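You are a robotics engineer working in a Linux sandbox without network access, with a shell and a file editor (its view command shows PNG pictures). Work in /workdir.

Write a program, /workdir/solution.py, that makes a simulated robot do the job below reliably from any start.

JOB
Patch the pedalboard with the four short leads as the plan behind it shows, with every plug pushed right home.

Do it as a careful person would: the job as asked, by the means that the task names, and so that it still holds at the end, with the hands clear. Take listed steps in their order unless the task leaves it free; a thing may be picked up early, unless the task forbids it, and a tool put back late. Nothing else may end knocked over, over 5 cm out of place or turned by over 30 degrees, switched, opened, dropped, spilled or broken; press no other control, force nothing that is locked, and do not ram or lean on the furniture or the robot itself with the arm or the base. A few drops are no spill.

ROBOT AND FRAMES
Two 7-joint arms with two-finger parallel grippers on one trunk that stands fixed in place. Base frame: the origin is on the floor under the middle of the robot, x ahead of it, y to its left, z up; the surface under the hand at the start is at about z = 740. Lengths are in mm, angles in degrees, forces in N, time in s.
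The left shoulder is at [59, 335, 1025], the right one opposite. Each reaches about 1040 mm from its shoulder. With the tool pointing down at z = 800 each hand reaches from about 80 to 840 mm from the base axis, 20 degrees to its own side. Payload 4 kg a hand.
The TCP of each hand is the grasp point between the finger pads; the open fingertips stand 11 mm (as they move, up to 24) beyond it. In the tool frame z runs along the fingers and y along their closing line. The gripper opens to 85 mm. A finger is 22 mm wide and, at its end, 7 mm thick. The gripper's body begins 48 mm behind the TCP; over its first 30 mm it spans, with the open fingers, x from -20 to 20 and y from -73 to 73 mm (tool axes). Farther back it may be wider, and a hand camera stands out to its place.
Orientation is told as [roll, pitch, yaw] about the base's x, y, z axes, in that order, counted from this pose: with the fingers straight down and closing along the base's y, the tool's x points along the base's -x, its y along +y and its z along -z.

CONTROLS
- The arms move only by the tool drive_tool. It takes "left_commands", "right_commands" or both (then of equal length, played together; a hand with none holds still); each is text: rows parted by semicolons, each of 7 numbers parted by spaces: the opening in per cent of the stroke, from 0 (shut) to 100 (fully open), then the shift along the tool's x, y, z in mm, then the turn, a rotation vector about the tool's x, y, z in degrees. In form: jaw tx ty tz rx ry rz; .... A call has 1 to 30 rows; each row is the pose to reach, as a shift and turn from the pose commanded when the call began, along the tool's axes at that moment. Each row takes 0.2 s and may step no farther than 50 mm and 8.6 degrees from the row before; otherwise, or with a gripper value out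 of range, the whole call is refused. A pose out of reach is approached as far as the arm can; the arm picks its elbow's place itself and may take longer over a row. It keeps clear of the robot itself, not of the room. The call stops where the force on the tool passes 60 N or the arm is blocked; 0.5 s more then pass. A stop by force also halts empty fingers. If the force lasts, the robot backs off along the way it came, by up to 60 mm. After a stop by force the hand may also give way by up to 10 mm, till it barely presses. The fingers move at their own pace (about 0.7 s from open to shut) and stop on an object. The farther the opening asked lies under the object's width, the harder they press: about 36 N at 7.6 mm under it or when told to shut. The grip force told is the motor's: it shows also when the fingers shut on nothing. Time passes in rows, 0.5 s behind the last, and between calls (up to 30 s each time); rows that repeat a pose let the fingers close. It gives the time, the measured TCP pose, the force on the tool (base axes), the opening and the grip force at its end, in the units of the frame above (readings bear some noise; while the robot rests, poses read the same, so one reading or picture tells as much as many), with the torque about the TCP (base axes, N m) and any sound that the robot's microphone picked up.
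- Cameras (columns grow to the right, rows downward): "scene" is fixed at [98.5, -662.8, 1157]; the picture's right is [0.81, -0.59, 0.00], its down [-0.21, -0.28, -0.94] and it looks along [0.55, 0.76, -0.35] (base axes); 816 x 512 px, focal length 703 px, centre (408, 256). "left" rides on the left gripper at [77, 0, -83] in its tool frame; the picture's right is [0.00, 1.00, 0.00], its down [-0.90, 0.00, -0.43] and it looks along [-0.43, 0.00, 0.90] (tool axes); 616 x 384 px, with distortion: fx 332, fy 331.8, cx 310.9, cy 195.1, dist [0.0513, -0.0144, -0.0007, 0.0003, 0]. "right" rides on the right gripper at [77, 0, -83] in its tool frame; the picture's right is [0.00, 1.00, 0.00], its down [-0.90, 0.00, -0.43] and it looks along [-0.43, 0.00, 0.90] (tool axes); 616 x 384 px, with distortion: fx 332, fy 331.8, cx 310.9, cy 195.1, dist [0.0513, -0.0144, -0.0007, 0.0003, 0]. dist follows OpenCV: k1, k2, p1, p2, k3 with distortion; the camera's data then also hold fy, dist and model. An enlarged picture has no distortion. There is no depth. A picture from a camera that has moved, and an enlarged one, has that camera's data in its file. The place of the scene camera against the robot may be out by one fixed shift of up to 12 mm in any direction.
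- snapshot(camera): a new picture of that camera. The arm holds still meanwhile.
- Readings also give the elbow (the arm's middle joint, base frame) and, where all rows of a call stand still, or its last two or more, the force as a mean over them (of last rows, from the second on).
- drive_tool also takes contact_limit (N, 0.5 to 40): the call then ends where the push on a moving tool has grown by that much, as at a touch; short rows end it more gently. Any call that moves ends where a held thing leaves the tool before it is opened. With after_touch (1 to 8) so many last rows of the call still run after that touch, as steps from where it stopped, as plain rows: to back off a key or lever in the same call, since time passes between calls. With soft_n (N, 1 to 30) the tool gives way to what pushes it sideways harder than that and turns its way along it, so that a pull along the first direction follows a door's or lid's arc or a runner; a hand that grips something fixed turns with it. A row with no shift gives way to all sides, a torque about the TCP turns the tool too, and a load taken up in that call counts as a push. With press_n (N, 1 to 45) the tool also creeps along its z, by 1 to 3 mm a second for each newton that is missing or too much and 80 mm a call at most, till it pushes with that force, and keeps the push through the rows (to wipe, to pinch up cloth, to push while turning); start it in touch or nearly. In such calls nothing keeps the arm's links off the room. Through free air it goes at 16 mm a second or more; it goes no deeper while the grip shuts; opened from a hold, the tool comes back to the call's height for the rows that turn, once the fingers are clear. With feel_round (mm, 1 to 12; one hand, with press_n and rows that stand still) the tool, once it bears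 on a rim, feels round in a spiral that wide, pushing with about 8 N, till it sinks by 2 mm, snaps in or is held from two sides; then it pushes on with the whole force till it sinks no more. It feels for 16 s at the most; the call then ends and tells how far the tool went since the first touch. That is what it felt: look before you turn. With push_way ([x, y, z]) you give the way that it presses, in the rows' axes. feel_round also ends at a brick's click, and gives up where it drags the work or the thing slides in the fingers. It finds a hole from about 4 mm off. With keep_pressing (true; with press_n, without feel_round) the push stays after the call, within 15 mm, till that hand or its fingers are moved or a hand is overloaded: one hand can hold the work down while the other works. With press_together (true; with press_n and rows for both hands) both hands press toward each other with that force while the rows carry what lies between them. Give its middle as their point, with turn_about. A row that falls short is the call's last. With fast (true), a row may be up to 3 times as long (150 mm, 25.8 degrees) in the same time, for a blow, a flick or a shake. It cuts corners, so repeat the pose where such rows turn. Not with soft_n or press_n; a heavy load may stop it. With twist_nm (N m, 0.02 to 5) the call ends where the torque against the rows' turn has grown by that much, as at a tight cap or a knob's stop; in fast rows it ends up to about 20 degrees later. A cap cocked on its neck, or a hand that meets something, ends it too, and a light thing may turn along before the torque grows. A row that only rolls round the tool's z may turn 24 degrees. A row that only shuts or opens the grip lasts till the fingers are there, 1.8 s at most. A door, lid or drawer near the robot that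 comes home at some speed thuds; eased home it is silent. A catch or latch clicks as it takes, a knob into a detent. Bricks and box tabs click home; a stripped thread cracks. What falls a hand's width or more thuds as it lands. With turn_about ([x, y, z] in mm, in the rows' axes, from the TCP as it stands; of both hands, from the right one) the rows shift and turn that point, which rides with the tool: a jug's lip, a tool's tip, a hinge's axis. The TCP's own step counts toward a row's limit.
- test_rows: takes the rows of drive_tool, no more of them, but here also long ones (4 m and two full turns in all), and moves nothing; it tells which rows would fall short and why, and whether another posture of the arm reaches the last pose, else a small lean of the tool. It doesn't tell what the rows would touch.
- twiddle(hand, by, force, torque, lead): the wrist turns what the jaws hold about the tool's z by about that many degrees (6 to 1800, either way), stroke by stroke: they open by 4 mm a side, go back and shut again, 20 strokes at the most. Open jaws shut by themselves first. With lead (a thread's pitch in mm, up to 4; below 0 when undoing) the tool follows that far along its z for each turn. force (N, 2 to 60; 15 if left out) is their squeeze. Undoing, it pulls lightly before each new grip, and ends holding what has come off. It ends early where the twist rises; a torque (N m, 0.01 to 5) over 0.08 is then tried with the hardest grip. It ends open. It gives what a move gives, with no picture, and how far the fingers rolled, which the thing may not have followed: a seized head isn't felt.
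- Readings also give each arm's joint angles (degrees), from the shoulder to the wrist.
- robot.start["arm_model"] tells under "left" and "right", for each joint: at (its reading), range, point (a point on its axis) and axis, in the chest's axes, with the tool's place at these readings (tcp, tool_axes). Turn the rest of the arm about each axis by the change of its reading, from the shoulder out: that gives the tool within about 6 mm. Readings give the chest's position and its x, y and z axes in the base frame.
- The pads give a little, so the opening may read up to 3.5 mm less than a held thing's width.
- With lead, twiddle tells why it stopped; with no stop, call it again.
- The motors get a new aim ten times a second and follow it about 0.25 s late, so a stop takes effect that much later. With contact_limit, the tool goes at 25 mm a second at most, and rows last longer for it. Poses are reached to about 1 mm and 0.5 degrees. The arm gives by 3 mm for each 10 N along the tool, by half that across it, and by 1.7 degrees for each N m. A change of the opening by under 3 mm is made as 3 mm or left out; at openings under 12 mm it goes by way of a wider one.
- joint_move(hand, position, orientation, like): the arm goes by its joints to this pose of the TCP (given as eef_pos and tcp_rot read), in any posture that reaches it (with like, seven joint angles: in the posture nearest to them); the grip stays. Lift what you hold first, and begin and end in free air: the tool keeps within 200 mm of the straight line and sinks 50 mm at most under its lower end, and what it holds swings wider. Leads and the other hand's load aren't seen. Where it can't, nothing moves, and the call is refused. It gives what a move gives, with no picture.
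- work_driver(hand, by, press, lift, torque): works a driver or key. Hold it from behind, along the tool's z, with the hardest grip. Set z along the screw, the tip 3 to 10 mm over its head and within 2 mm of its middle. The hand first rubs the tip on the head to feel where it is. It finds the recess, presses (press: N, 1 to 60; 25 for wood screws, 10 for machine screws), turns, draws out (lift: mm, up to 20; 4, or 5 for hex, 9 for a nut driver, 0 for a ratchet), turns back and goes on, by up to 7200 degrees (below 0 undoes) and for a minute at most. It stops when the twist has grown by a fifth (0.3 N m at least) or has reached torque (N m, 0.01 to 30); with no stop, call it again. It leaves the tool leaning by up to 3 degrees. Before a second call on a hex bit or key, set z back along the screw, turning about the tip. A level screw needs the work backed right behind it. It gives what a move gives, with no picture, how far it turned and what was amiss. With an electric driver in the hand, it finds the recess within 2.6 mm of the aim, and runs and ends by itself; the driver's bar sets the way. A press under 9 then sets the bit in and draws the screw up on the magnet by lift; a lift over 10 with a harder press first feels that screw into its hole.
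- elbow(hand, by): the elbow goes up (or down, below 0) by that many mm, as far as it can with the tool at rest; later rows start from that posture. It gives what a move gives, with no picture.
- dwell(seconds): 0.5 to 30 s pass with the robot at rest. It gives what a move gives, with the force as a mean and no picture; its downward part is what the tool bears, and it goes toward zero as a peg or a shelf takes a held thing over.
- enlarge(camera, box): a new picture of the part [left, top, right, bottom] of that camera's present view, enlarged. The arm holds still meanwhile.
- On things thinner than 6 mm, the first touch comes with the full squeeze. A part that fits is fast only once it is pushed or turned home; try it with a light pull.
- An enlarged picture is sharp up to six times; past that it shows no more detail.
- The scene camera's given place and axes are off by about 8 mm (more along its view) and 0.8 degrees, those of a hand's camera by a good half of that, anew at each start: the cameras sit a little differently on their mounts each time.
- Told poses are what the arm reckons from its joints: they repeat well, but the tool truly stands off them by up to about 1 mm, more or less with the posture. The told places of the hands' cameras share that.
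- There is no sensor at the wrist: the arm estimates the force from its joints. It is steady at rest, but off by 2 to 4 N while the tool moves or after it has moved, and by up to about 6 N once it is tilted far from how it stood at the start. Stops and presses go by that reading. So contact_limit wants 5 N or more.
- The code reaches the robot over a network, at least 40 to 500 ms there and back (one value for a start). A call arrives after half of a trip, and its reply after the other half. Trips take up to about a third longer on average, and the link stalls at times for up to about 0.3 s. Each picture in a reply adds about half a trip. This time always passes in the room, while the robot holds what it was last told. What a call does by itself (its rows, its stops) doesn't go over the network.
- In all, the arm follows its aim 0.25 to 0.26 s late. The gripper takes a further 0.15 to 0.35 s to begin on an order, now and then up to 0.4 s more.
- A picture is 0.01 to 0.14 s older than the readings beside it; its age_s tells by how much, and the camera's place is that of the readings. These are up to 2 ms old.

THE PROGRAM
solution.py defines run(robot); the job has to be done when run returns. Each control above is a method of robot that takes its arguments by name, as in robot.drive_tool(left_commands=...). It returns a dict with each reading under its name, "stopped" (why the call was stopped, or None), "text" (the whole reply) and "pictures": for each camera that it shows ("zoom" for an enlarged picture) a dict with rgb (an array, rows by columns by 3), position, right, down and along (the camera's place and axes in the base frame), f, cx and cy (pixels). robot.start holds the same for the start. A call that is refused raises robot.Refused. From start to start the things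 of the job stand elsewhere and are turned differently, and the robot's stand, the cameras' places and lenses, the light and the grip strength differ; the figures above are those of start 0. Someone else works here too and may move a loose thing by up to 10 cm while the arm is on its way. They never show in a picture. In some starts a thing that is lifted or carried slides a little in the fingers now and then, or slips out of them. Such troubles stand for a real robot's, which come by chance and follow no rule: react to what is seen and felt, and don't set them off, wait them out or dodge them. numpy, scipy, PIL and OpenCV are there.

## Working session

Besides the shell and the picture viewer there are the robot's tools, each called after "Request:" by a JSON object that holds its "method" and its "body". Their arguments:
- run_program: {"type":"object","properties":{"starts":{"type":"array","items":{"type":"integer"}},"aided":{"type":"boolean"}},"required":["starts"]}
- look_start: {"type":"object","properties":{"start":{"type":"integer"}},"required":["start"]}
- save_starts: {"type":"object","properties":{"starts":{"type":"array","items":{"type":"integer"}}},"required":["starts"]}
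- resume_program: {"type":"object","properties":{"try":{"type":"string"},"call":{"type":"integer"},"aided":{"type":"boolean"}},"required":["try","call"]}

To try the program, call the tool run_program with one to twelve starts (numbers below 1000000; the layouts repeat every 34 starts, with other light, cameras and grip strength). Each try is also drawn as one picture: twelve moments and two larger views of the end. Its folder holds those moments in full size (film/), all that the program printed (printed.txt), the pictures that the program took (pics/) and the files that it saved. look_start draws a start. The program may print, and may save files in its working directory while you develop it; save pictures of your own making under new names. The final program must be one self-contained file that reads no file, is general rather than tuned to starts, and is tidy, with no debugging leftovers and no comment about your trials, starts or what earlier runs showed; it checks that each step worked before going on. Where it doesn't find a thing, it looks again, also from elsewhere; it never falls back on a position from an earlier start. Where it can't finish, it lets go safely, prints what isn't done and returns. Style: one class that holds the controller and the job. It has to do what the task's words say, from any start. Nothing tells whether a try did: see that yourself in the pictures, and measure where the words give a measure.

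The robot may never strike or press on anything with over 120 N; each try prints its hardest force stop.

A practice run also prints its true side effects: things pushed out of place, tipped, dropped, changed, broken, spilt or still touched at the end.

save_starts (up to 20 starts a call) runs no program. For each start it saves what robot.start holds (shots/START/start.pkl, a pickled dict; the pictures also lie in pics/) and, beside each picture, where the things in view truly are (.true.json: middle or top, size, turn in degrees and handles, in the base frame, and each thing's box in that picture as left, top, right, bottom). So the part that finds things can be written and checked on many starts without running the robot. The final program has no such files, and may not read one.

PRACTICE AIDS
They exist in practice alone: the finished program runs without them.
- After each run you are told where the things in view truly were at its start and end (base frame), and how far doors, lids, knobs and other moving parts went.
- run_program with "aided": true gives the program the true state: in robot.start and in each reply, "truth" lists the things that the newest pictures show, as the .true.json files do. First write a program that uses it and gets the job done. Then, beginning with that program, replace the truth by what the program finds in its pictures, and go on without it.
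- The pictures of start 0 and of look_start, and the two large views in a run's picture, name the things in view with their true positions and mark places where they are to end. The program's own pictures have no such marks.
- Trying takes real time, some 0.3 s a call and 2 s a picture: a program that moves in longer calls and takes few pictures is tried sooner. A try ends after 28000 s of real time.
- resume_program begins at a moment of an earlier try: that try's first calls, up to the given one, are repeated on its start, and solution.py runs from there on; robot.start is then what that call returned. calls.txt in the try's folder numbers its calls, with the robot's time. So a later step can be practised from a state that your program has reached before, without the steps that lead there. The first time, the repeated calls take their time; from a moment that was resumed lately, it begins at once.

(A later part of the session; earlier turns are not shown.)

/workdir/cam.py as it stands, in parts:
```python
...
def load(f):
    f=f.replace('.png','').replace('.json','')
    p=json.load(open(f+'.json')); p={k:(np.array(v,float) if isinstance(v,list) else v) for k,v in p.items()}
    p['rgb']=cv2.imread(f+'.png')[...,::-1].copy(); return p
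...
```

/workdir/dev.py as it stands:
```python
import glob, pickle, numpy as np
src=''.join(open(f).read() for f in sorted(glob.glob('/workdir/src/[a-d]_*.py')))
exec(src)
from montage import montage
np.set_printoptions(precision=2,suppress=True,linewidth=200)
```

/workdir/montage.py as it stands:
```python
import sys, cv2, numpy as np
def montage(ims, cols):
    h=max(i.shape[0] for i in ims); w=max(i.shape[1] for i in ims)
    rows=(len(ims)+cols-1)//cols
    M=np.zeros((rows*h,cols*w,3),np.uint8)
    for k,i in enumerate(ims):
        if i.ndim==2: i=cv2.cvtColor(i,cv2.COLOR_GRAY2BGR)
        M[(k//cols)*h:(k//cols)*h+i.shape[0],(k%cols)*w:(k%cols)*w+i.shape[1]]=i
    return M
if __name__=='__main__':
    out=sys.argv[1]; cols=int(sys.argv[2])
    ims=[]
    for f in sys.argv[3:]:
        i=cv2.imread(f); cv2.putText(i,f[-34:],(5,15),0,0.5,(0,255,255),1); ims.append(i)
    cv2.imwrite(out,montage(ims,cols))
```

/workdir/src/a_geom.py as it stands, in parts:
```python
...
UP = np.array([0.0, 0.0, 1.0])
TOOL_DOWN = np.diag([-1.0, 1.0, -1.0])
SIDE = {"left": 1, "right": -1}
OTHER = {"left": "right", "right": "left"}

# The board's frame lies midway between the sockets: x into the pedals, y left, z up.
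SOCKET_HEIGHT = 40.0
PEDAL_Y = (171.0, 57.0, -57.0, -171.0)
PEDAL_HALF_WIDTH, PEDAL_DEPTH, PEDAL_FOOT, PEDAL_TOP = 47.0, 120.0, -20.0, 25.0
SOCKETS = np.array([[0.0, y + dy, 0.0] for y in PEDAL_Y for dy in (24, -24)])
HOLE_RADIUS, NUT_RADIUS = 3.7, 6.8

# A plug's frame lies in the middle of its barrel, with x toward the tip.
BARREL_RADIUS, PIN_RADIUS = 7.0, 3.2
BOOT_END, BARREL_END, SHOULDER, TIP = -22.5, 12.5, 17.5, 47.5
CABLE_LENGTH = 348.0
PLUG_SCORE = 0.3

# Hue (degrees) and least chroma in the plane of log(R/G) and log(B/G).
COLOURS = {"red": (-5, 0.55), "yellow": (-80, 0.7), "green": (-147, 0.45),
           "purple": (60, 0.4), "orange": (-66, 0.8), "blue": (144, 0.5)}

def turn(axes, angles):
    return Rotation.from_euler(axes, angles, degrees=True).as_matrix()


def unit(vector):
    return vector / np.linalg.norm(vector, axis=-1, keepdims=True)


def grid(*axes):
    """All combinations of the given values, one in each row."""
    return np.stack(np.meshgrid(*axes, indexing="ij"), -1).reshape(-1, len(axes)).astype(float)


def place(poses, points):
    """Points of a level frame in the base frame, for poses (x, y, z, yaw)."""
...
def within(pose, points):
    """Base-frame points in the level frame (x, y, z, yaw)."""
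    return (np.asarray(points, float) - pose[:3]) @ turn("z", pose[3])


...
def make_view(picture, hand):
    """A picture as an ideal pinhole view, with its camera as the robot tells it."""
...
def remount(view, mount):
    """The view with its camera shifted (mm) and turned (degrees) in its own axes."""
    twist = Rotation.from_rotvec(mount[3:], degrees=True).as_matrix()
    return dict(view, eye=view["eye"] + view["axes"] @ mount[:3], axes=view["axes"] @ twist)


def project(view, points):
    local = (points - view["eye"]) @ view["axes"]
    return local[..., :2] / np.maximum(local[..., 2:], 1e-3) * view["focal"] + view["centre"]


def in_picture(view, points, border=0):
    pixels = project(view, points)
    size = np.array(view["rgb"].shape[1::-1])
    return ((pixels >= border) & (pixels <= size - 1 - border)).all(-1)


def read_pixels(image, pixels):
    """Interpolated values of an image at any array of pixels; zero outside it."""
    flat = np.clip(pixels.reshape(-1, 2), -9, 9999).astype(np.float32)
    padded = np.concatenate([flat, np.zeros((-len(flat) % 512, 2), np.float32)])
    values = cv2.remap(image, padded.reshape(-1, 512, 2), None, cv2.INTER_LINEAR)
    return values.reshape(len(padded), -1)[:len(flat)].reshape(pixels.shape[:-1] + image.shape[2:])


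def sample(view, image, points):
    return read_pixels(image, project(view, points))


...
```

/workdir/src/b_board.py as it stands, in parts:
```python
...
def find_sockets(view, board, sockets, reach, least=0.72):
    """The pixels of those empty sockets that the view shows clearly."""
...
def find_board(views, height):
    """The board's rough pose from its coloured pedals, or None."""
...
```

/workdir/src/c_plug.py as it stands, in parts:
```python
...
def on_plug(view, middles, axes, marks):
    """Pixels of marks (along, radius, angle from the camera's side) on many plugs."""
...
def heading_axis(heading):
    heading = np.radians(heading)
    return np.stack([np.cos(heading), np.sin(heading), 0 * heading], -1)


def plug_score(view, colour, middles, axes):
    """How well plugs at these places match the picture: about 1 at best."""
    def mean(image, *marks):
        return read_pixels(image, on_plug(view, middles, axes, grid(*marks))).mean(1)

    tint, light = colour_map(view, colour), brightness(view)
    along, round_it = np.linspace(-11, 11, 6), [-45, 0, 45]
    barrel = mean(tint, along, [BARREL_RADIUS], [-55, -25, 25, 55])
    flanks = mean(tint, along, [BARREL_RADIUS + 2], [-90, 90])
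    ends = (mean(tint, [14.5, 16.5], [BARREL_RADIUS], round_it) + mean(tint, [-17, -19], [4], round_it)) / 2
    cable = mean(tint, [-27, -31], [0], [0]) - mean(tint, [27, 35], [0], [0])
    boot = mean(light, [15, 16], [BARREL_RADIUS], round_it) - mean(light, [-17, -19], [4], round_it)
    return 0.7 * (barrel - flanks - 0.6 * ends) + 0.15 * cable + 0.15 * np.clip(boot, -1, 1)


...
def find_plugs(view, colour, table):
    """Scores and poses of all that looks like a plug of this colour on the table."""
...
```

```bash
cd /workdir && cat > t3.py <<'EOF'
from dev import *
import json,time
rows=[]
for s in range(40):
    st=pickle.load(open(f'shots/{s}/start.pkl','rb'))
    for h in ('left','right'):
        v=make_view(st['pictures'][h],h)
        log=np.log(cv2.GaussianBlur(v['rgb'],(0,0),.7)+8); ab=np.stack([log[...,0]-log[...,1],log[...,2]-log[...,1]],-1)
        b=find_board([make_view(st['pictures'][k],k) for k in ('left','right')],780.)
        P=place(b,grid(np.arange(-330,-280,4),np.arange(-100,100,4),[-40])); P=P[in_picture(v,P,3)]
        w=sample(v,ab,P) if len(P)>20 else np.full((1,2),np.nan)
        P=place(b,grid(np.arange(-160,-20,4),np.arange(-100,100,4),[-40])); P=P[in_picture(v,P,3)]
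        m=np.median(sample(v,ab,P),0)
        r=[s,*m,*np.median(w,0),np.percentile(np.hypot(*w.T),98)]
        for c in ('yellow','red','green','purple'):
            f=sorted(find_plugs(v,c,740.),key=lambda x:-x[0])
            if not f or f[0][0]<.6: r+=[np.nan]*3; continue
            p=f[0][1]
            y=read_pixels(ab,on_plug(v,p[:3],heading_axis(p[3]),grid(np.linspace(-9,9,7),[7],[-40,-20,0,20,40])))[0]
            r+=[np.degrees(np.arctan2(*np.median(y,0)[::-1])),np.median(np.hypot(*y.T)),np.percentile(np.hypot(*y.T),10)]
        rows.append(r)
rows=np.array(rows)
print('mat a b | wood a b c98 | yellow hue c c10 | red | green | purple')
print(np.nanpercentile(rows[:,1:],[0,10,50,90,100],axis=0))
EOF
python3 t3.py
```

```text
mat a b | wood a b c98 | yellow hue c c10 | red | green | purple
[[  -0.08   -0.07    0.04   -0.3     0.15  -82.3     0.81    0.7    -9.62    0.85    0.66 -151.32    0.66    0.53   56.      0.61    0.51]
 [  -0.06   -0.05    0.06   -0.25    0.18  -80.54    0.92    0.74   -8.11    0.89    0.69 -149.09    0.69    0.59   58.57    0.64    0.55]
 [  -0.02   -0.01    0.1    -0.21    0.26  -79.1     0.99    0.83   -5.56    0.95    0.75 -143.96    0.74    0.66   62.46    0.7     0.61]
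 [   0.01    0.04    0.13   -0.14    0.32  -77.55    1.09    0.95   -1.98    1.01    0.89 -140.15    0.81    0.73   66.47    0.76    0.7 ]
 [   0.03    0.08    0.14   -0.12    0.36  -75.59    1.18    1.03    1.45    1.05    0.98 -136.98    0.87    0.79   68.89    0.81    0.74]]
```

```bash
cd /workdir && sed -i 's/"yellow": (-80, 0.7), "green": (-147, 0.45)/"yellow": (-80, 0.58), "green": (-145, 0.4)/; s/"purple": (60, 0.4)/"purple": (62, 0.38)/' src/a_geom.py && python3 - <<'EOF'
p='/workdir/src/c_plug.py'; s=open(p).read()
s=s.replace("flanks = mean(tint, along, [BARREL_RADIUS + 2], [-90, 90])","flanks = mean(tint, along, [BARREL_RADIUS + 2], [-90, 90])\n    flanks += mean(tint, np.linspace(-10, 40, 8), [14, 20], [-90, 90])")
open(p,'w').write(s)
EOF
python3 t2.py; cat > t4.py <<'EOF'
from dev import *
import json
ims=[]
for s in (7,12,14,16,19,20):
    st=pickle.load(open(f'shots/{s}/start.pkl','rb'))
    vs=[make_view(st['pictures'][h],h) for h in ('left','right')]
    b=find_board(vs,780.)
    xs=np.arange(120,-200,-.8);ys=np.arange(420,60,-.8)
    P=place(b,grid(xs,ys,[-33])).reshape(len(xs),len(ys),3)
    ims.append(sample(vs[0],vs[0]['rgb'],P).clip(0,255).astype('u1')[...,::-1])
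    j=json.load(open(f'shots/{s}/pics/000_scene.true.json'))
    print(s,[(t['name'],within(b,t['centre']).round(),t.get('size')) for t in j['things'] if 'tray' in t['name']])
cv2.imwrite('v/b.png',montage(ims,3))
EOF
python3 t4.py
```

```text
22.051432609558105
red 96 [0.77 0.9  0.93 0.95 1.  ] [ 4.65 16.51] [0.52 1.64 4.18]
yellow 110 [0.77 0.84 0.9  0.94 0.99] [ 4.96 15.41] [1.04 2.27 3.65]
green 119 [0.69 0.9  0.93 0.95 1.  ] [ 5.59 16.57] [0.94 2.16 3.78]
purple 122 [0.72 0.86 0.92 0.94 0.99] [ 5.64 16.32] [1.25 2.76 3.92]
89 [(14, 'red', 'right', np.float32(0.55), array([ 747., -525.,  747.,  -12.])), (8, 'yellow', 'left', np.float32(0.5), array([ 835., -249.,  747.,  -11.])), (20, 'red', 'right', np.float32(0.49), array([ 753., -338.,  747.,  -15.])), (1, 'yellow', 'left', np.float32(0.46), array([ 834., -261.,  747.,  -24.])), (15, 'red', 'right', np.float32(0.45), array([ 711., -339.,  747.,  163.])), (26, 'red', 'right', np.float32(0.42), array([ 578., -417.,  747.,  102.])), (18, 'purple', 'right', np.float32(0.41), array([736., 147., 747.,  24.])), (34, 'red', 'right', np.float32(0.41), array([ 570., -415.,  747.,  101.])), (8, 'red', 'right', np.float32(0.4), array([ 577., -368.,  747.,   82.])), (39, 'red', 'right', np.float32(0.4), array([ 631., -477.,  747., -105.])), (2, 'red', 'right', np.float32(0.39), array([ 624., -429.,  747.,  103.])), (8, 'red', 'right', np.float32(0.39), array([ 573., -415.,  747.,  101.])), (13, 'red', 'right', np.float32(0.39), array([ 622., -465.,  747.,  -82.])), (14, 'red', 'right', np.float32(0.39), array([ 584., -468.,  747.,  -83.])), (22, 'red', 'right', np.float32(0.39), array([ 735., -430.,  747.,    0.]))]
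[(14, 'red', array([431., 142., 747.]))]
[]
7 [('red scrap tray', array([-93., 352., -24.]), [90.0, 130.0, 32.0])]
12 [('red scrap tray', array([-131.,  295.,  -24.]), [90.0, 130.0, 32.0])]
14 [('red scrap tray', array([-141.,  335.,  -24.]), [90.0, 130.0, 32.0])]
16 [('red scrap tray', array([-135.,  314.,  -24.]), [90.0, 130.0, 32.0])]
19 [('red scrap tray', array([-131.,  320.,  -24.]), [90.0, 130.0, 32.0])]
20 [('red scrap tray', array([-127.,  328.,  -24.]), [90.0, 130.0, 32.0])]
```

View /workdir/v/b.png

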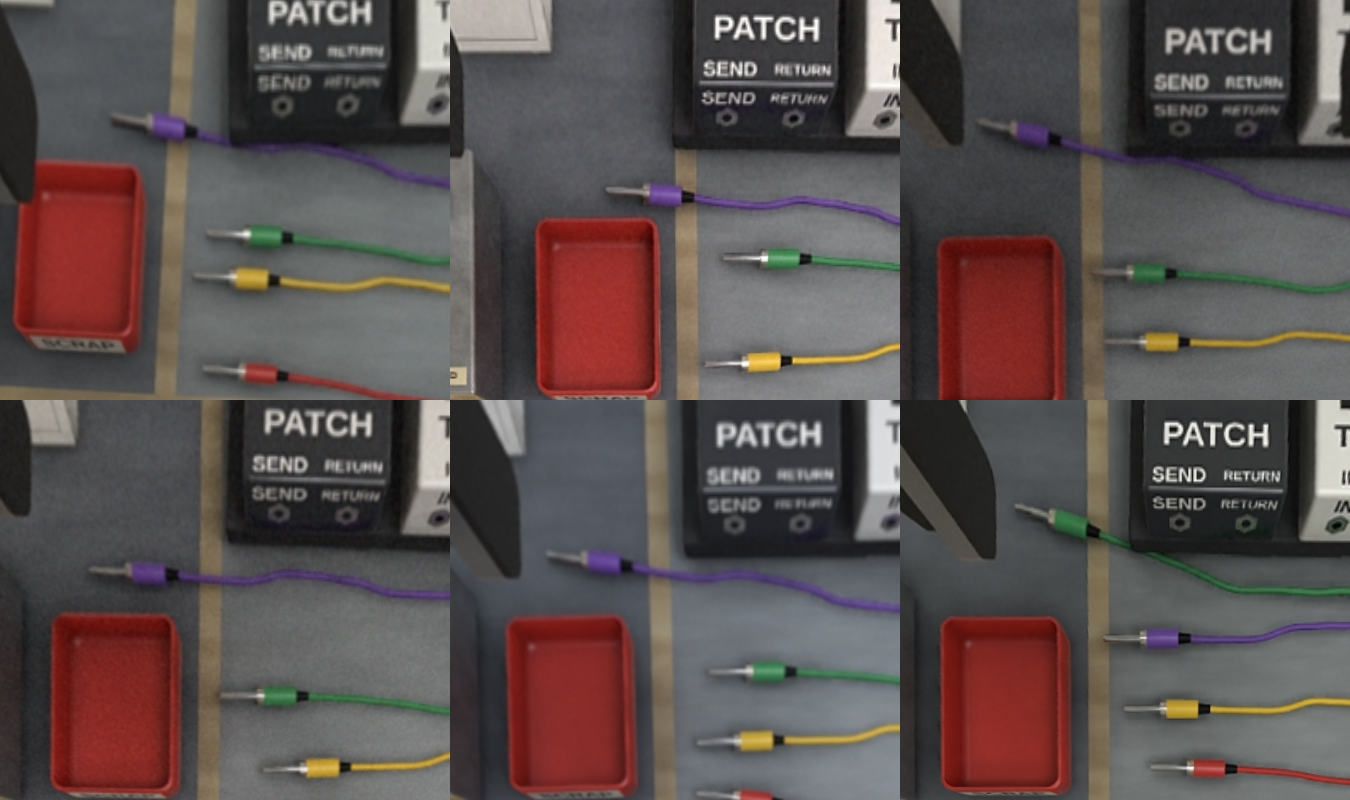

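```bash
cd /workdir && cat >> src/b_board.py <<'EOF'


def ray_offsets(view, board, found):
    """How far (mm) the sight lines to the found sockets pass from the board's sockets."""
    points = place(board, SOCKETS[list(found)])
    depth = (points - view["eye"]) @ view["axes"][:, 2]
    return ((project(view, points) - list(found.values())) / view["focal"] * depth[:, None]).ravel()


def calibrate(sights, board):
    """The board's pose and both cameras' true seats, from sockets seen from many sides."""
    def residuals(guess):
        mounts = dict(zip(SIDE, guess[4:].reshape(2, 6)))
        offsets = [ray_offsets(remount(view, mounts[view["hand"]]), guess[:4], found) / 0.4
                   for view, found in sights]
        return np.concatenate(offsets + [guess[4:] / np.tile([4, 4, 4, 0.5, 0.5, 0.5], 2)])

    fit = least_squares(residuals, np.append(board, np.zeros(12)), loss="soft_l1")
    return fit.x[:4], dict(zip(SIDE, fit.x[4:].reshape(2, 6))), 0.4 * np.median(np.abs(fit.fun))


def follow_board(sights, board):
    """The board's pose, slid and turned on the table to fit the sockets seen."""
    def residuals(change):
        moved = board + np.insert(change, 2, 0)
        offsets = [ray_offsets(view, moved, found) / 0.6 for view, found in sights]
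        return np.concatenate(offsets + [change / [8, 8, 0.7]])

    return board + np.insert(least_squares(residuals, np.zeros(3), loss="soft_l1").x, 2, 0)

EOF
cat > src/d_hand.py <<'EOF'

# ---------------------------------------------------------------- hands
# A hand's pose is (x, y, z, yaw, pitch, lean): it leans to the left of the way it heads.

def attitude(pose):
    return turn("ZXY", [pose[3], -pose[5], pose[4]]) @ TOOL_DOWN


def own_yaw(hand, yaw):
    """The same heading, as near as can be to the middle of that wrist's range."""
    middle = YAW_MIDDLE * SIDE[hand]
    return (yaw - middle + 180) % 360 - 180 + middle


def hand_pose(point, in_tool, angles):
    """The pose that brings a point of the tool to a point of the room."""
    pose = np.concatenate([point, angles])
    pose[:3] -= attitude(pose) @ in_tool
    return pose


def raised(pose, height):
    return pose + [0, 0, height, 0, 0, 0]


def stretch(hand, pose):
    """The distance from the shoulder to the wrist."""
    wrist = pose[:3] - WRIST * attitude(pose)[:, 2]
    return np.linalg.norm(wrist - SHOULDER_PLACE * [1, SIDE[hand], 1])


def room_from_board(board, pose, opening):
    """The gap between the gripper and the pedalboard."""
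    outline = np.array([np.interp(np.arange(0, 95, 3), OUTLINE[:, 0], column) for column in OUTLINE.T]).T
    corners = [[x * thick, y * (wide + opening / 2), FINGERTIP - back]
               for back, thick, wide in outline for x in (-1, 0, 1) for y in (-1, 0, 1)]
    points = within(board, pose[:3] + corners @ attitude(pose).T)
    gaps = [np.max([-points[:, 0], np.abs(points[:, 1]) - half, points[:, 2] - top], 0).min()
            for half, top in ((PEDAL_Y[0] + PEDAL_HALF_WIDTH, PEDAL_TOP), (PLATE_HALF_WIDTH, PEDAL_FOOT))]
    return min(gaps)


def lowest_corner(angles, opening):
    """How far the fingertips' lowest corner lies under the tool centre point."""
    axes = attitude(np.append([0, 0, 0], angles))
    return np.abs(axes[2]) @ [OUTLINE[0, 1], OUTLINE[0, 2] + opening / 2, FINGERTIP]

EOF
python3 - <<'EOF'
p='/workdir/src/a_geom.py'; s=open(p).read()
s=s.replace('''OTHER = {"left": "right", "right": "left"}
''','''OTHER = {"left": "right", "right": "left"}

# The robot. OUTLINE: back from the shut fingertips, half the thickness, half the width.
TABLE_GUESS = 740.0
SHOULDER_PLACE, WRIST, LONGEST_STRETCH = np.array([59.0, 335.0, 1025.0]), 309.5, 705.0
POSTURE = [-11, 28, -48, 82, 22, 80, 143]
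YAW_MIDDLE, YAW_RANGE = 85.0, 110.0
STROKE, FINGERTIP = 85.0, 24.5
OUTLINE = np.array([[0, 11, 7], [37, 11, 14], [45, 19, 27], [51, 20, 32], [65, 20, 38], [94, 25, 52]])
''')
s=s.replace('''SOCKETS = np''','''PLATE_HALF_WIDTH = 235.0
SOCKETS = np''',1)
s=s.replace('PLUG_SCORE = 0.3','PLUG_SCORE = 0.55\nLEADS = ("red", "yellow", "green", "purple")')
open(p,'w').write(s)
EOF
cat > src/e_job.py <<'EOF'

class Patcher:
    """Drives both arms and does the job."""

    def __init__(self, robot):
        self.robot = robot
        self.state = robot.start
        self.opening = dict.fromkeys(SIDE, STROKE)
        self.mounts = dict.fromkeys(SIDE, np.zeros(6))
        self.board = None
        self.views = []
        self.plugged = {}

    # ------------------------------------------------------------ moving

    def call(self, control, **arguments):
        self.state = getattr(self.robot, control)(**arguments)
        return self.state

    def pose(self, hand):
        axes = Rotation.from_euler("xyz", self.state[hand + "_tcp_rot"], degrees=True)
        yaw, roll, pitch = axes.as_euler("ZXY", degrees=True)
        return np.array([*self.state[hand + "_eef_pos"], own_yaw(hand, yaw), pitch, -roll])

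    def drive(self, steps, **options):
        """One call in which each given hand passes through its poses, one in each row."""
        for hand, poses in steps.items():
            now = self.pose(hand)
            back = attitude(now).T
            rows = [[100 * self.opening[hand] / STROKE, *back @ (pose[:3] - now[:3]),
                     *Rotation.from_matrix(back @ attitude(pose)).as_rotvec(degrees=True)] for pose in poses]
            options[hand + "_commands"] = ";".join(" ".join(f"{v:.2f}" for v in row) for row in rows)
        return self.call("drive_tool", **options)

    def move(self, paths, pace=45.0, **options):
        """Take the hands along their paths together; True if they arrived."""
        hands = list(paths)
        legs = max(len(path) for path in paths.values())
        steps = [np.array([self.pose(hand) for hand in hands])]
        for leg in range(legs):
            begin, end = steps[-1], np.array([paths[h][min(leg, len(paths[h]) - 1)] for h in hands])
            shift, twist = np.linalg.norm((end - begin).reshape(-1, 2, 3), axis=2).max(0)
            count = int(np.ceil(max(shift / pace, twist / 7.5, 1)))
            steps += [begin + (end - begin) * k / count for k in range(1, count + 1)]
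        steps = np.array(steps)
        if len(steps) > 30 or np.abs(steps[..., 3] - steps[0, :, 3]).max() > 150:
            return all(self.move(dict(zip(hands, half.swapaxes(0, 1))), pace + 1, **options)
                       for half in np.array_split(steps[1:], 2))
        self.drive(dict(zip(hands, steps[1:].swapaxes(0, 1))), **options)
        misses = np.abs([self.pose(hand) for hand in hands] - steps[-1])
        return not self.state["stopped"] and misses.max() < 4

    def grip(self, hands, opening):
        self.opening.update(dict.fromkeys(hands, opening))
        self.drive({hand: [self.pose(hand)] * 2 for hand in hands})

    def holds_plug(self, hand):
        return abs(self.state[hand + "_opening"] - 2 * BARREL_RADIUS) < 2.5

    def press(self, hand, way, force, rows, shift=(0, 0, 0), **options):
        """Let a hand creep along a way till it pushes with that force; gives its travel."""
        begin = self.pose(hand)
        self.drive({hand: [begin + [*shift, 0, 0, 0]] * rows}, press_n=force,
                   push_way=(attitude(begin).T @ way).tolist(), **options)
        return (self.pose(hand) - begin)[:3] @ way

    def at_board(self, hand, x, y, height, yaw=0, pitch=0, lean=0):
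        """A pose before the board, mirrored for the right hand; height is over the table."""
        side = SIDE[hand]
        point = place(self.board, [x, side * y, height - SOCKET_HEIGHT])[0]
        return np.array([*point, self.board[3] + side * yaw, pitch, side * lean])

    def way_up(self, hand):
        """The hand's pose, raised if need be till it clears the pedals."""
        pose = self.pose(hand)
        return raised(pose, max(0, self.table + CLEAR_HEIGHT - pose[2]))

    @property
    def table(self):
        return TABLE_GUESS if self.board is None else self.board[2] - SOCKET_HEIGHT

    @property
    def inward(self):
        return heading_axis(self.board[3])

    # ------------------------------------------------------------ looking

    def look(self, hand):
        picture = self.robot.snapshot(camera=hand)["pictures"][hand]
        return remount(make_view(picture, hand), self.mounts[hand])

    def look_closely(self, hand, points):
        """An enlarged view that holds these points."""
        pose = self.pose(hand)
        axes = attitude(pose)
        camera = remount({"eye": pose[:3] + axes @ CAMERA_PLACE, "axes": axes @ CAMERA_AXES,
                          "focal": CAMERA_FOCAL, "centre": CAMERA_SIZE / 2}, self.mounts[hand])
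        pixels = project(camera, np.array(points))
        half = CAMERA_SIZE / 2 * np.clip(((np.ptp(pixels, axis=0) + 30) / CAMERA_SIZE).max(), 0.2, 1)
        middle = np.clip((pixels.min(0) + pixels.max(0)) / 2, half, CAMERA_SIZE - half)
        box = np.concatenate([middle - half, middle + half]).round().astype(int).tolist()
        picture = self.robot.enlarge(camera=hand, box=box)["pictures"]["zoom"]
        return remount(make_view(picture, hand), self.mounts[hand])

    def empty_sockets(self, views, reach):
        empty = [s for s in range(len(SOCKETS)) if s not in self.plugged]
        sights = [(view, find_sockets(view, self.board, empty, reach)) for view in views]
        return [(view, found) for view, found in sights if found]

    def find_the_board(self):
        """Bring the arms into their working posture and find the board under them."""
        for hand in SIDE:
            if np.abs(np.subtract(self.state[hand + "_joint angles"], POSTURE)).max() > 50:
                self.call("joint_move", hand=hand, position=[470, 190 * SIDE[hand], TABLE_GUESS + 310],
                          orientation=[0, 0, 0], like=POSTURE)
        for x, y in ((470, 0), (400, 80), (400, -80), (560, 0)):
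            self.move({hand: [np.array([x, y + 160 * SIDE[hand], TABLE_GUESS + 310, 0, 0, 0])] for hand in SIDE})
            self.board = find_board([self.look(hand) for hand in SIDE], TABLE_GUESS + SOCKET_HEIGHT)
            if self.board is not None:
                return
        raise RuntimeError("the pedalboard was not found")

    def measure_the_board(self):
        """Look at the sockets from several sides, which also tells how the cameras sit."""
        sights = []
        for pose in MEASURING_POSES:
            self.move({hand: [self.at_board(hand, *pose)] for hand in SIDE})
            views = [make_view(self.robot.snapshot(camera=hand)["pictures"][hand], hand) for hand in SIDE]
            sights += self.empty_sockets(views, 16)
        if min(sum(len(found) for view, found in sights if view["hand"] == hand) for hand in SIDE) < 8:
            return False
        board, mounts, error = calibrate(sights, self.board)
        if error < 0.8:
            self.board, self.mounts = board, mounts
        return error < 0.8

    def survey(self, shift=(0, 0)):
        """Look over the leads and the board from above, and follow the board if it has moved."""
        self.opening = dict.fromkeys(SIDE, STROKE)
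        self.move({hand: [self.way_up(hand), self.at_board(hand, *SURVEY_POSE) + [*shift, 0, 0, 0, 0]]
                   for hand in SIDE})
        self.views = [self.look(hand) for hand in SIDE]
        rough = find_board(self.views, self.board[2])
        if rough is not None and np.abs(place(rough, SOCKETS) - place(self.board, SOCKETS)).max() > 12:
            self.board = rough

    def loose_plugs(self, colour, views):
        """The poses of that lead's plugs that lie on the table, from left to right."""
        seated = [place(self.board, SOCKETS[s] - [SHOULDER, 0, 0]) for s in self.plugged]
        found = []
        for view in views:
            for score, pose in find_plugs(view, colour, self.table):
                x, y, _ = within(self.board, pose[:3])
                line = unit(pose[:3] - view["eye"])
                behind_one = any(np.linalg.norm(np.cross(line, p - view["eye"])) < 14 for p in seated)
                on_board = x > 0 and abs(y) < PLATE_HALF_WIDTH
                if not (behind_one or on_board or x > 120 or abs(y) > 420):
                    found.append((score, pose))
        best = []
        for _, pose in sorted(found, key=lambda item: -item[0]):
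            if all(np.linalg.norm(pose[:3] - other[:3]) > 13 for other in best):
                best.append(pose)
        return sorted(best[:2 - list(self.plugged.values()).count(colour)], key=lambda pose: -pose[1])

    def seek_plugs(self, colour):
        """All loose plugs of a lead; looks again from elsewhere while one is missing."""
        views = list(self.views)
        for shift in ((-70, 60), (110, -90), (110, 90), (-70, -60), None):
            plugs = self.loose_plugs(colour, views)
            if len(plugs) == 2 - list(self.plugged.values()).count(colour):
                return plugs
            if shift:
                self.survey(shift)
                views += self.views
        raise RuntimeError(f"a plug of the {colour} lead was not found")

    # ------------------------------------------------------------ picking up

    def grasp_pose(self, hand, plug, pitch):
        """Pose and opening for taking a lying plug, leaning as little as the board allows."""
        for lean in sorted(range(-27, 28, 3), key=abs):
            opening = 28.0 if lean == 0 else 21.0
            angles = [own_yaw(hand, plug[3]), pitch, lean]
            pose = hand_pose(plug[:3], [0, 0, 0], angles)
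            along = attitude(pose)[:, 2]
            pose[:3] += along * (self.table + lowest_corner(angles, opening) - pose[2]) / along[2]
            if room_from_board(self.board, pose, opening) > 4:
                break
        return pose, opening

    def hover(self, hand, plug, pitch):
        pose, self.opening[hand] = self.grasp_pose(hand, plug, pitch)
        return pose - np.append(HOVER * attitude(pose)[:, 2], [0, 0, 0])

    def pick(self, hand, colour, plug, pitch):
        """From the hover over a plug: look, reach down to the table and take it by the barrel."""
        for _ in range(3):
            seen = [pose for _, pose in find_plugs(self.look(hand), colour, self.table)]
            seen = min(seen, key=lambda pose: np.linalg.norm(pose[:3] - plug[:3]), default=None)
            if seen is None or np.linalg.norm(seen[:3] - plug[:3]) > 130:
                return False
            moved, plug = np.linalg.norm(seen[:3] - plug[:3]), seen
            if moved < 12:
                break
            self.move({hand: [self.hover(hand, plug, pitch)]})
        pose, self.opening[hand] = self.grasp_pose(hand, plug, pitch)
        down = np.append(attitude(pose)[:, 2], [0, 0, 0])
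        self.move({hand: [pose - 55 * down, pose - 17 * down]}, pace=25)
        self.move({hand: [pose - 3 * down]}, pace=5, contact_limit=8)
        if not self.state["stopped"]:
            self.move({hand: [raised(pose, -4)]}, pace=1.5, contact_limit=6)
        self.note("touch", hand, pose)
        if self.pose(hand)[2] - pose[2] < 7:
            self.move({hand: [raised(self.pose(hand), 1.2)]})
            self.grip([hand], 0)
            self.note("grip", hand, pose)
            if self.holds_plug(hand):
                return True
        self.let_go([hand])
        return False

    def let_go(self, hands):
        """Open the fingers a little and draw them back along themselves."""
        self.grip(hands, 24)
        poses = {hand: self.pose(hand) for hand in hands}
        self.move({hand: [pose - np.append(HOVER * attitude(pose)[:, 2], [0, 0, 0])]
                   for hand, pose in poses.items()}, pace=30)

    def lay_out(self, colour, distance):
        """Lay a lead straight, at that distance before the board, with one hand at each end."""
        plugs = dict(zip(SIDE, self.seek_plugs(colour)))
        self.move({hand: [self.way_up(hand), self.hover(hand, plug, 0)] for hand, plug in plugs.items()})
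        held = [hand for hand, plug in plugs.items() if self.pick(hand, colour, plug, 0)]
        if len(held) == 2:
            paths = {}
            for hand in held:
                pose = self.pose(hand)
                goal = self.at_board(hand, -distance, LAID_HALF_SPAN, pose[2] - self.table + 1, 90)
                goal[4:] = pose[4:]
                away = pose - np.append(self.inward * (25 if abs(pose[5]) > 2 else 0), [0, 0, 0])
                paths[hand] = [raised(away, 3), raised(away, 40), raised(goal, 40), raised(goal, 8), goal]
            self.move(paths, pace=25)
            self.note("laid", "left", goal)
        if held:
            self.let_go(held)

    def clear_the_front(self):
        """Lay the leads side by side where the patched ones will not cover them."""
        self.survey()
        lying = {colour: np.mean([within(self.board, plug[:3])[0] for plug in self.seek_plugs(colour)])
                 for colour in LEADS}
        order = sorted(LEADS, key=lying.get, reverse=True)
        for colour, distance in reversed(list(zip(order, LAID_DISTANCES))):
            for _ in range(3):
                places = [within(self.board, plug[:3]) for plug in self.seek_plugs(colour)]
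                if all(abs(x + distance) < 20 for x, _, _ in places):
                    break
                self.lay_out(colour, distance)
                self.survey()
        return order

    # ------------------------------------------------------------ plugging in

    def hold_the_board(self, hand, socket):
        """Press on the bare front of a pedal's top, beside that socket."""
        side = SIDE[hand]
        spots = [y + dy for y in PEDAL_Y for dy in range(-32, 33, 4)]
        y = min(spots, key=lambda spot: abs(spot - SOCKETS[socket, 1] - side * 135))
        angles = [self.board[3], -5, 35 * side]

        def over(height):
            point = place(self.board, [22, y, PEDAL_TOP + height])[0]
            return hand_pose(point, [0, 0, FINGERTIP], angles)

        self.opening[hand] = 0
        self.move({hand: [self.way_up(hand), over(70) - np.append(40 * self.inward, [0, 0, 0])]})
        sights = self.empty_sockets([self.look(hand)], 14)
        if sights:
            self.board = follow_board(sights, self.board)
        self.note("board", hand, None)
        self.move({hand: [over(40), over(12)]}, pace=25)
        self.press(hand, -UP, 10, 4)
        self.press(hand, -UP, HOLD_FORCE, 7, shift=-8 * self.inward, keep_pressing=True)
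        self.note("hold", hand, over(4))

    def aim(self, hand, socket, held, gap):
        """The pose that puts a held plug (middle and tilt in the fingers) before a socket."""
        middle, tilt = held
        point = place(self.board, SOCKETS[socket] - [TIP + gap, 0, 0])[0]
        home = place(self.board, SOCKETS[socket] - [SHOULDER - 15, 0, 0])[0]
        for lean in range(10, 41, 3):
            angles = [self.board[3], tilt, lean * SIDE[hand]]
            if stretch(hand, hand_pose(home, middle, angles)) < LONGEST_STRETCH:
                break
        return hand_pose(point, middle, angles)

    def plug_in(self, colour, plug, socket, hand):
        holder = OTHER[hand]
        self.hold_the_board(holder, socket)
        self.move({hand: [self.way_up(hand), self.hover(hand, plug, GRIP_PITCH)]})
        if not self.pick(hand, colour, plug, GRIP_PITCH):
            return False
        pose = self.pose(hand)
        held = (np.array([0, 0, (pose[2] - self.table - BARREL_RADIUS) / np.cos(np.radians(GRIP_PITCH))]), GRIP_PITCH)
        goal = self.aim(hand, socket, held, 14)
        before = raised(self.aim(hand, socket, held, 30), 30)
        self.move({hand: [raised(pose, 60), before, goal]}, pace=25)
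        if not self.holds_plug(hand):
            self.let_go([hand])
            return False
        hole = place(self.board, SOCKETS[socket])[0]
        for _ in range(2):
            pose = self.pose(hand)
            middle = pose[:3] + attitude(pose) @ held[0]
            views = [self.look_closely(h, [hole + 10 * UP, middle + BOOT_END * self.inward]) for h in (hand, holder)]
            sights = self.empty_sockets(views, 6)
            self.note("align", hand, (socket, colour, held, views, [f for _, f in sights]))
            if sights:
                self.board = follow_board(sights, self.board)
            self.move({hand: [self.aim(hand, socket, held, 14)]})
        depth = self.press(hand, self.inward, 8, 12, soft_n=2) - 14
        self.note("soft", hand, depth)
        if depth < 6:
            depth += self.press(hand, self.inward, 10, 5, feel_round=5)
            self.note("feel", hand, depth)
        if depth > 6:
            for force in (26, 32, 38):
                depth += self.press(hand, self.inward, force, 8, soft_n=4)
                self.note("firm", hand, depth)
                if "snap" in self.state["text"]:
                    self.plugged[socket] = colour
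                    break
        self.press(hand, self.inward, 2, 5)
        self.note("eased", hand, depth)
        pose = self.pose(hand)
        middle = pose[:3] + attitude(pose) @ held[0]
        views = [self.look_closely(h, [hole + 10 * UP, middle + BOOT_END * self.inward]) for h in (hand, holder)]
        self.note("home", hand, (socket, colour, held, views, []))
        self.let_go([hand])
        return socket in self.plugged

    def patch(self, colour, pair):
        for _ in range(4):
            todo = [s for s in sorted(pair) if s not in self.plugged]
            if not todo:
                return
            plugs = self.seek_plugs(colour)
            choices = list(zip(plugs, todo))
            if len(todo) == 2:
                def slack(k):
                    mouth = place(self.board, SOCKETS[todo[k]] - [40, 0, 0])[0]
                    return abs(np.linalg.norm(place(plugs[1 - k], [BOOT_END, 0, 0])[0] - mouth) - CABLE_LENGTH + 20)
                choices = [choices[min((0, 1), key=slack)]]
            plug, socket = choices[0]
            hand = "left" if socket == min(pair) else "right"
            self.plug_in(colour, plug, socket, hand)
            self.move({h: [self.way_up(h)] for h in SIDE})
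            self.survey()

    def note(self, *args):
        pass

    def run(self):
        self.find_the_board()
        self.measure_the_board()
        self.note("measured", "left", None)
        order = self.clear_the_front()
        for colour, pair in zip(order, ((0, 2), (3, 6), (7, 4), (5, 1))):
            self.patch(colour, pair)


def run(robot):
    Patcher(robot).run()
EOF
python3 - <<'EOF'
p='/workdir/src/a_geom.py'; s=open(p).read()
s=s.replace('''
# The board's frame''','''CAMERA_PLACE, CAMERA_SIZE, CAMERA_FOCAL = np.array([77.0, 0.0, -83.0]), np.array([616, 384]), 332.0
CAMERA_AXES = np.array([[0, 1, 0], [-0.902, 0, -0.431], [-0.431, 0, 0.902]]).T

# The board's frame''',1)
s=s.replace('''
# Hue (deg''','''
# Poses before the board: x, y, height over the table, yaw, pitch, lean.
MEASURING_POSES = ((-90, 150, 230, 0, 0, 0), (-70, 150, 130, 0, -25, 0), (-60, 130, 115, -15, -15, 35),
                   (-70, 160, 115, 45, -20, 0), (-90, 200, 110, 90, -10, 0))
SURVEY_POSE = (-270, 135, 320)
LAID_DISTANCES, LAID_HALF_SPAN = (190, 240, 288, 336), 192.0
CLEAR_HEIGHT, HOVER, GRIP_PITCH, HOLD_FORCE = 125.0, 85.0, -10.0, 42.0

# Hue (deg''',1)
open(p,'w').write(s)
EOF
cat > src/z_dev.py <<'EOF'


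# ======== practice only
import pickle, traceback, time as _time
np.set_printoptions(precision=1, suppress=True, linewidth=200)
class Spy:
    def __init__(s, robot):
        s.r = robot; s.start = robot.start; s.Refused = robot.Refused; s.n = 0; s.truth = None; s.t = 0
        s.f = open('log.txt', 'w'); s.calls = open('detail.txt', 'w')
    def __getattr__(s, name):
        def f(**kw):
            r = getattr(s.r, name)(**kw); s.n += 1
            t = r.get('truth'); s.truth = t['things'] if isinstance(t, dict) else t
            s.t = r.get('time_s', s.t)
            e = [l for l in r.get('text', '').split('\n') if l and not l.startswith(('left_', 'right_', 'chest', 'time', 'left joints', 'right joints'))]
            if name in ('drive_tool', 'joint_move', 'dwell'):
                print(s.n, s.t, name, {k: (v.count(';') + 1 if 'comm' in k else np.round(v, 2).tolist()) for k, v in kw.items() if k != 'hand'}, file=s.calls)
                for h in SIDE:
                    print('     ', h[0], r[h + '_eef_pos'], r[h + '_tcp_rot'], 'F', r[h + '_contact_force'], r[h + '_opening'], r[h + '_joint angles'], file=s.calls)
                if e or r['stopped']: print('      !!', r['stopped'], e, file=s.calls)
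                s.calls.flush()
            s.extra = e
            return r
        return f
class Dev(Patcher):
    def log(s, *a):
        print('%d t%.0f' % (s.robot.n, s.robot.t), *a, file=s.robot.f, flush=True)
    def true(s, name):
        return [t for t in (s.robot.truth or []) if name in t['name']]
    def note(s, tag, hand, x):
        st = s.state; p = s.pose(hand); F = np.array(st.get(hand + '_mean force') or st[hand + '_contact_force'])
        b = s.true('pedalboard'); b = (b[0]['centre'], b[0]['yaw']) if b else ''
        pl = sorted(s.true('jack plug'), key=lambda t: np.linalg.norm(p[:3] - t['centre']))[:1]
        pl = (pl[0]['centre'], pl[0]['tilt']) if pl else ''
        if tag in ('touch', 'grip', 'hold', 'laid'): s.log(tag, hand[0], 'd', p - x, 'F', F, st[hand + '_opening'], (st['stopped'] or '')[:40], x[4:], pl if tag == 'grip' else '')
        elif tag in ('measured', 'board'): s.log(tag, s.board, b, s.mounts if tag == 'measured' else '')
        elif tag in ('align', 'home'):
            socket, colour, held, views, found = x
            s.data.append(dict(tag=tag, hand=hand, socket=socket, colour=colour, held=held, board=s.board.copy(), pose=p, truth=s.robot.truth, n=s.robot.n,
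                               views=[dict(v, rgb=v['rgb'].astype('u1'), maps={}) for v in views]))
            s.log(tag, hand[0], socket, p, 'mid+12.5', p[:3] + attitude(p) @ held[0] + 12.5 * s.inward, pl, 'hole', place(s.board, SOCKETS[socket])[0], [list(f) for f in found])
        else:
            o = OTHER[hand]
            s.log(tag, hand[0], np.round(x, 1), p, 'F', F, 'Fo', st[o + '_contact_force'], pl, b, [e[:90] for e in s.robot.extra])
    def move(s, paths, pace=45.0, **o):
        ok = Patcher.move(s, paths, pace, **o)
        if not ok and 'contact_limit' not in o: s.log('MISS', {h: s.pose(h) - p[-1] for h, p in paths.items()}, s.state['stopped'], s.robot.extra)
        return ok
def run(robot):
    d = Dev(Spy(robot)); d.data = []
    try: d.run()
    except Exception: d.log(traceback.format_exc()); print(traceback.format_exc()[-400:])
    print('plugged', d.plugged, 't', d.robot.t)
    pickle.dump(d.data, open('data.pkl', 'wb'))
EOF
cat > build.sh <<'EOF'
#!/bin/bash
cd /workdir
if [ "$1" = final ]; then cat src/[a-y]_*.py > solution.py; else cat src/[a-z]_*.py > solution.py; fi
python3 -m py_compile solution.py && wc -l solution.py
EOF
chmod +x build.sh; ./build.sh
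```

```text
770 solution.py
```

Request:
{"method": "run_program", "body": {"starts": [0,9], "aided": true}}

```text
start 0: the program ran to its end; ended at 156 s after 102 calls; force stops 0; side effects: pedal board is still touched; picture: runs/009_start0/film.png
truly, at the start (base frame, mm): red patch lead middle [460.0, 33.0, 743.0]; red jack plug middle [454.0, 239.0, 747.0], turned 162.0 degrees; red jack plug middle [467.0, -174.0, 747.0], turned 171.0 degrees; yellow patch lead middle [509.0, -8.0, 743.0]; yellow jack plug middle [502.0, 199.0, 747.0], turned 176.0 degrees; yellow jack plug middle [516.0, -215.0, 747.0], turned 5.0 degrees; green patch lead middle [572.0, -16.0, 743.0]; green jack plug middle [559.0, 191.0, 747.0], turned 167.0 degrees; green jack plug middle [584.0, -222.0, 747.0], turned 22.0 degrees; purple patch lead middle [615.0, -39.0, 743.0]; purple jack plug middle [603.0, 168.0, 747.0], turned 177.0 degrees; purple jack plug middle [627.0, -246.0, 747.0], turned 7.0 degrees; red scrap tray middle [548.0, 320.0, 756.0], turned -90.0 degrees; green blade switch middle [483.0, -345.0, 763.0], turned -90.0 degrees; cream switch tip middle [458.0, -410.0, 748.0], turned -90.0 degrees; blue shielding can middle [525.0, 515.0, 841.0], turned -90.0 degrees
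truly, at the end (base frame, mm): red patch lead middle [334.0, 24.0, 743.0]; red jack plug middle [336.0, 230.0, 747.0], turned 100.0 degrees; red jack plug middle [334.0, -183.0, 747.0], turned 171.0 degrees; yellow patch lead middle [383.0, 23.0, 743.0]; yellow jack plug middle [384.0, 230.0, 747.0], turned 174.0 degrees; yellow jack plug middle [384.0, -183.0, 747.0], turned 7.0 degrees; green patch lead middle [431.0, 25.0, 743.0]; green jack plug middle [432.0, 231.0, 747.0], turned 75.0 degrees; green jack plug middle [430.0, -182.0, 747.0], turned 22.0 degrees; purple patch lead middle [481.0, 24.0, 743.0]; purple jack plug middle [482.0, 230.0, 747.0], turned 172.0 degrees; purple jack plug middle [480.0, -183.0, 747.0], turned 11.0 degrees; pedalboard middle [741.0, 22.0, 781.0], turned -90.0 degrees; patch plan card middle [919.0, -70.0, 883.0], turned -89.0 degrees; red scrap tray middle [548.0, 320.0, 756.0], turned -90.0 degrees; blue shielding can middle [525.0, 515.0, 841.0], turned -90.0 degrees
 return _wrapit(obj, method, *args, **kwds)
    result = getattr(arr, method)(*args, **kwds)
numpy._core._exceptions._UFuncOutputCastingError: Cannot cast ufunc 'multiply' output from dtype('float64') to dtype('bool') with casting rule 'same_kind'

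plugged {} t 155.7

start 9: the program ran to its end; ended at 159 s after 102 calls; force stops 0; side effects: pedal board is still touched; picture: runs/009_start9/film.png
truly, at the start (base frame, mm): red patch lead middle [463.0, -33.0, 743.0]; red jack plug middle [463.0, 174.0, 747.0], turned 160.0 degrees; red jack plug middle [462.0, -240.0, 747.0], turned 169.0 degrees; yellow patch lead middle [525.0, -22.0, 743.0]; yellow jack plug middle [519.0, 185.0, 747.0], turned 176.0 degrees; yellow jack plug middle [530.0, -229.0, 747.0], turned 5.0 degrees; green patch lead middle [582.0, -36.0, 743.0]; green jack plug middle [593.0, 171.0, 747.0], turned 160.0 degrees; green jack plug middle [571.0, -243.0, 747.0], turned 15.0 degrees; purple patch lead middle [632.0, -20.0, 743.0]; purple jack plug middle [631.0, 187.0, 747.0], turned 174.0 degrees; purple jack plug middle [632.0, -227.0, 747.0], turned 3.0 degrees; green blade switch middle [483.0, -345.0, 763.0], turned -90.0 degrees; pedalboard middle [725.0, 2.0, 781.0], turned -90.0 degrees; cream switch tip middle [458.0, -410.0, 748.0], turned -90.0 degrees; red scrap tray middle [548.0, 320.0, 756.0], turned -90.0 degrees
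truly, at the end (base frame, mm): red patch lead middle [319.0, 0.0, 743.0]; red jack plug middle [318.0, 207.0, 747.0], turned 165.0 degrees; red jack plug middle [318.0, -206.0, 747.0], turned 26.0 degrees; yellow patch lead middle [366.0, 2.0, 743.0]; yellow jack plug middle [366.0, 208.0, 747.0], turned 175.0 degrees; yellow jack plug middle [366.0, -205.0, 747.0], turned 5.0 degrees; green patch lead middle [415.0, 2.0, 743.0]; green jack plug middle [418.0, 209.0, 747.0], turned 179.0 degrees; green jack plug middle [414.0, -205.0, 747.0], turned -1.0 degrees; purple patch lead middle [474.0, 1.0, 743.0]; purple jack plug middle [474.0, 207.0, 747.0], turned 175.0 degrees; purple jack plug middle [475.0, -206.0, 747.0], turned 7.0 degrees; pedalboard middle [725.0, 2.0, 781.0], turned -90.0 degrees; patch plan card middle [909.0, 75.0, 883.0], turned -90.0 degrees; red scrap tray middle [548.0, 320.0, 756.0], turned -90.0 degrees; green blade switch middle [483.0, -345.0, 763.0], turned -90.0 degrees
 return _wrapit(obj, method, *args, **kwds)
    result = getattr(arr, method)(*args, **kwds)
numpy._core._exceptions._UFuncOutputCastingError: Cannot cast ufunc 'multiply' output from dtype('float64') to dtype('bool') with casting rule 'same_kind'

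plugged {} t 158.7
```

```bash
cd /workdir && head -30 runs/009_start9/log.txt | cut -c1-220; grep -A3 -m4 contact_limit runs/009_start9/detail.txt | cut -c1-250; sed -i "s/np.round(v, 2).tolist()/np.round(np.array(v, float), 2).tolist()/" src/z_dev.py; ./build.sh; tail -12 runs/009_start9/calls.txt | cut -c1-150
```

```text
18 t16 measured [653.8   0.7 781.2  -0. ]  {'left': array([-1.4,  5.7,  4.2, -0.3, -0.3, -0.3]), 'right': array([-4.5,  0.1, -2.4, -0.6,  0.4,  0.1])}
26 t32 touch l d [-0.   0.4 -2.1  0.2  0.3 -0.1] F [-2.3 -0.3  4.2] 28.1  [0. 0.] 
28 t35 grip l d [-0.  -0.  -1.5 -0.   0.2 -0. ] F [-1.1  0.1  2.5] 14.0  [0. 0.] ([464.0, 173.0, 747.0], 90)
32 t40 touch r d [ 0.3  0.  -2.5  0.3 -0.1 -0.2] F [0.3 1.5 1.7] 27.6  [0. 0.] 
34 t43 grip r d [-0.4  0.1 -1.5  0.3 -0.1 -0.1] F [-0.1  1.4  1.5] 13.6  [0. 0.] ([462.0, -240.0, 747.0], 90)
35 t46 laid l d [ -0.3 384.5  -0.6 180.1  -0.   -0.3] F [-1.  -1.2 -0.9] 13.6  [-0.1 -0.1] 
45 t64 touch l d [ 0.3 -0.7 -2.3  0.2  0.1 -0. ] F [-0.7 -0.2  5. ] 27.6  [0. 0.] 
47 t66 grip l d [-0.  -1.  -1.8  0.1  0.  -0. ] F [-0.7 -1.4  3.7] 14.0  [0. 0.] ([520.0, 185.0, 747.0], 90)
51 t72 touch r d [ 0.2  0.  -2.5  0.2  0.1 -0. ] F [0.  0.6 4.3] 28.4  [0. 0.] 
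53 t74 grip r d [ 0.3  0.2 -1.7 -0.3  0.  -0. ] F [-0.3  0.2  3.3] 13.6  [0. 0.] ([530.0, -229.0, 747.0], 90)
54 t78 laid l d [ -0.4 384.8  -0.9 180.1   0.   -0.1] F [-1.1  1.1  2.9] 13.6  [ 0. -0.] 
64 t95 touch l d [ 0.  -0.4 -2.3  0.2  0.1  0.1] F [-0.4 -1.5  3.8] 28.1  [0. 0.] 
66 t98 grip l d [-1.2 -0.  -1.7  0.2  0.  -0. ] F [-0.6 -1.2  4.3] 14.0  [0. 0.] ([593.0, 171.0, 747.0], 90)
70 t103 touch r d [ 0.4 -0.1 -2.5 -0.1  0.1  0.2] F [-1.2  1.1  3. ] 28.4  [0. 0.] 
72 t106 grip r d [ 0.3 -0.2 -1.4 -0.1  0.1  0.2] F [0.5 0.8 1.2] 13.6  [0. 0.] ([571.0, -243.0, 747.0], 90)
73 t109 laid l d [  1.2 385.   -1.2 179.6  -0.1   0.1] F [-1.3 -0.7  2.6] 13.6  [0.1 0.2] 
83 t127 touch l d [-0.6 -0.6 -2.5  0.1  0.4  0.2] F [-0.9 -0.3  0.3] 21.6  [ 0. 24.] 
85 t130 grip l d [-0.5 -0.2 -2.   0.1  0.4  0.2] F [-1.2 -0.6  0.1] 13.2  [ 0. 24.] ([631.0, 187.0, 747.0], 90)
89 t135 touch r d [-0.2 -0.  -2.8  0.1 -0.2  0.1] F [-0.5  0.6  0.8] 20.4  [  0. -24.] 
91 t138 grip r d [ 0.5 -0.6 -2.6  0.1 -0.2  0.1] F [ 0.9  1.6 -1.1] 13.6  [  0. -24.] ([631.0, -227.0, 747.0], 90)
92 t141 laid l d [ -0.1 383.8   0.4 179.8   0.3  48.1] F [-1.  -0.1 -0.3] 13.2  [ -0.2 -23.9] 
99 t153 board [654.    0.6 781.2  -0. ] ([725.0, 2.0, 781.0], -90.0) 
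102 t159 Traceback (most recent call last):
  File "solution.py", line 767, in run
    try: d.run()
         ~~~~~^^
  File "solution.py", line 712, in run
    self.patch(colour, pair)
    ~~~~~~~~~~^^^^^^^^^^^^^^
  File "solution.py", line 699, in patch
25 30.7 drive_tool {'contact_limit': 8, 'left_commands': 3}
      l [463.2, 159.4, 768.7] [-0.1, -0.1, 89.8] F [-1.1, -0.4, 0.6] 28.1 [14.5, 41.3, -12.2, 107.7, 15.2, 32.6, 53.5]
      r [460.0, -227.9, 849.7] [-0.2, 0.1, -89.9] F [0.3, 0.5, -0.3] 27.6 [5.0, 29.8, -12.7, 108.7, 9.0, 42.6, 67.4]
26 32.5 drive_tool {'contact_limit': 6, 'left_commands': 5}
      l [463.5, 160.2, 763.6] [0.1, 0.3, 89.8] F [-2.3, -0.3, 4.2] 28.1 [13.9, 41.9, -12.5, 107.7, 15.2, 31.8, 53.9]
      r [459.9, -227.9, 849.8] [-0.2, 0.1, -89.9] F [0.5, 0.6, -0.4] 27.6 [5.0, 29.8, -12.7, 108.7, 9.0, 42.6, 67.4]
27 33.4 drive_tool {'left_commands': 1}
--
31 38.7 drive_tool {'contact_limit': 8, 'right_commands': 3}
      l [463.5, 159.8, 764.2] [0.0, 0.2, 89.6] F [-0.8, 0.1, 3.2] 13.6 [14.1, 41.9, -12.4, 107.7, 15.3, 32.0, 53.9]
      r [461.7, -227.6, 768.9] [0.1, -0.1, -90.5] F [-0.5, 2.0, -1.4] 27.6 [7.7, 39.2, -9.4, 112.3, 12.4, 29.4, 63.7]
32 40.5 drive_tool {'contact_limit': 6, 'right_commands': 5}
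      l [463.5, 159.8, 764.2] [0.0, 0.2, 89.6] F [-0.7, 0.1, 3.2] 13.6 [14.1, 41.9, -12.4, 107.7, 15.3, 32.0, 53.9]
      r [462.1, -227.6, 763.2] [0.2, -0.1, -89.9] F [0.3, 1.5, 1.7] 27.6 [7.7, 39.9, -9.3, 112.4, 12.8, 28.5, 63.9]
33 41.4 drive_tool {'right_commands': 1}
770 solution.py
91 137.6 s drive_tool
92 141.0 s drive_tool
93 142.7 s drive_tool
94 144.2 s drive_tool
95 147.8 s drive_tool
96 148.0 s snapshot
97 148.4 s snapshot
98 152.9 s drive_tool
99 153.1 s snapshot
100 155.0 s drive_tool
101 156.6 s drive_tool
102 158.7 s drive_tool
```

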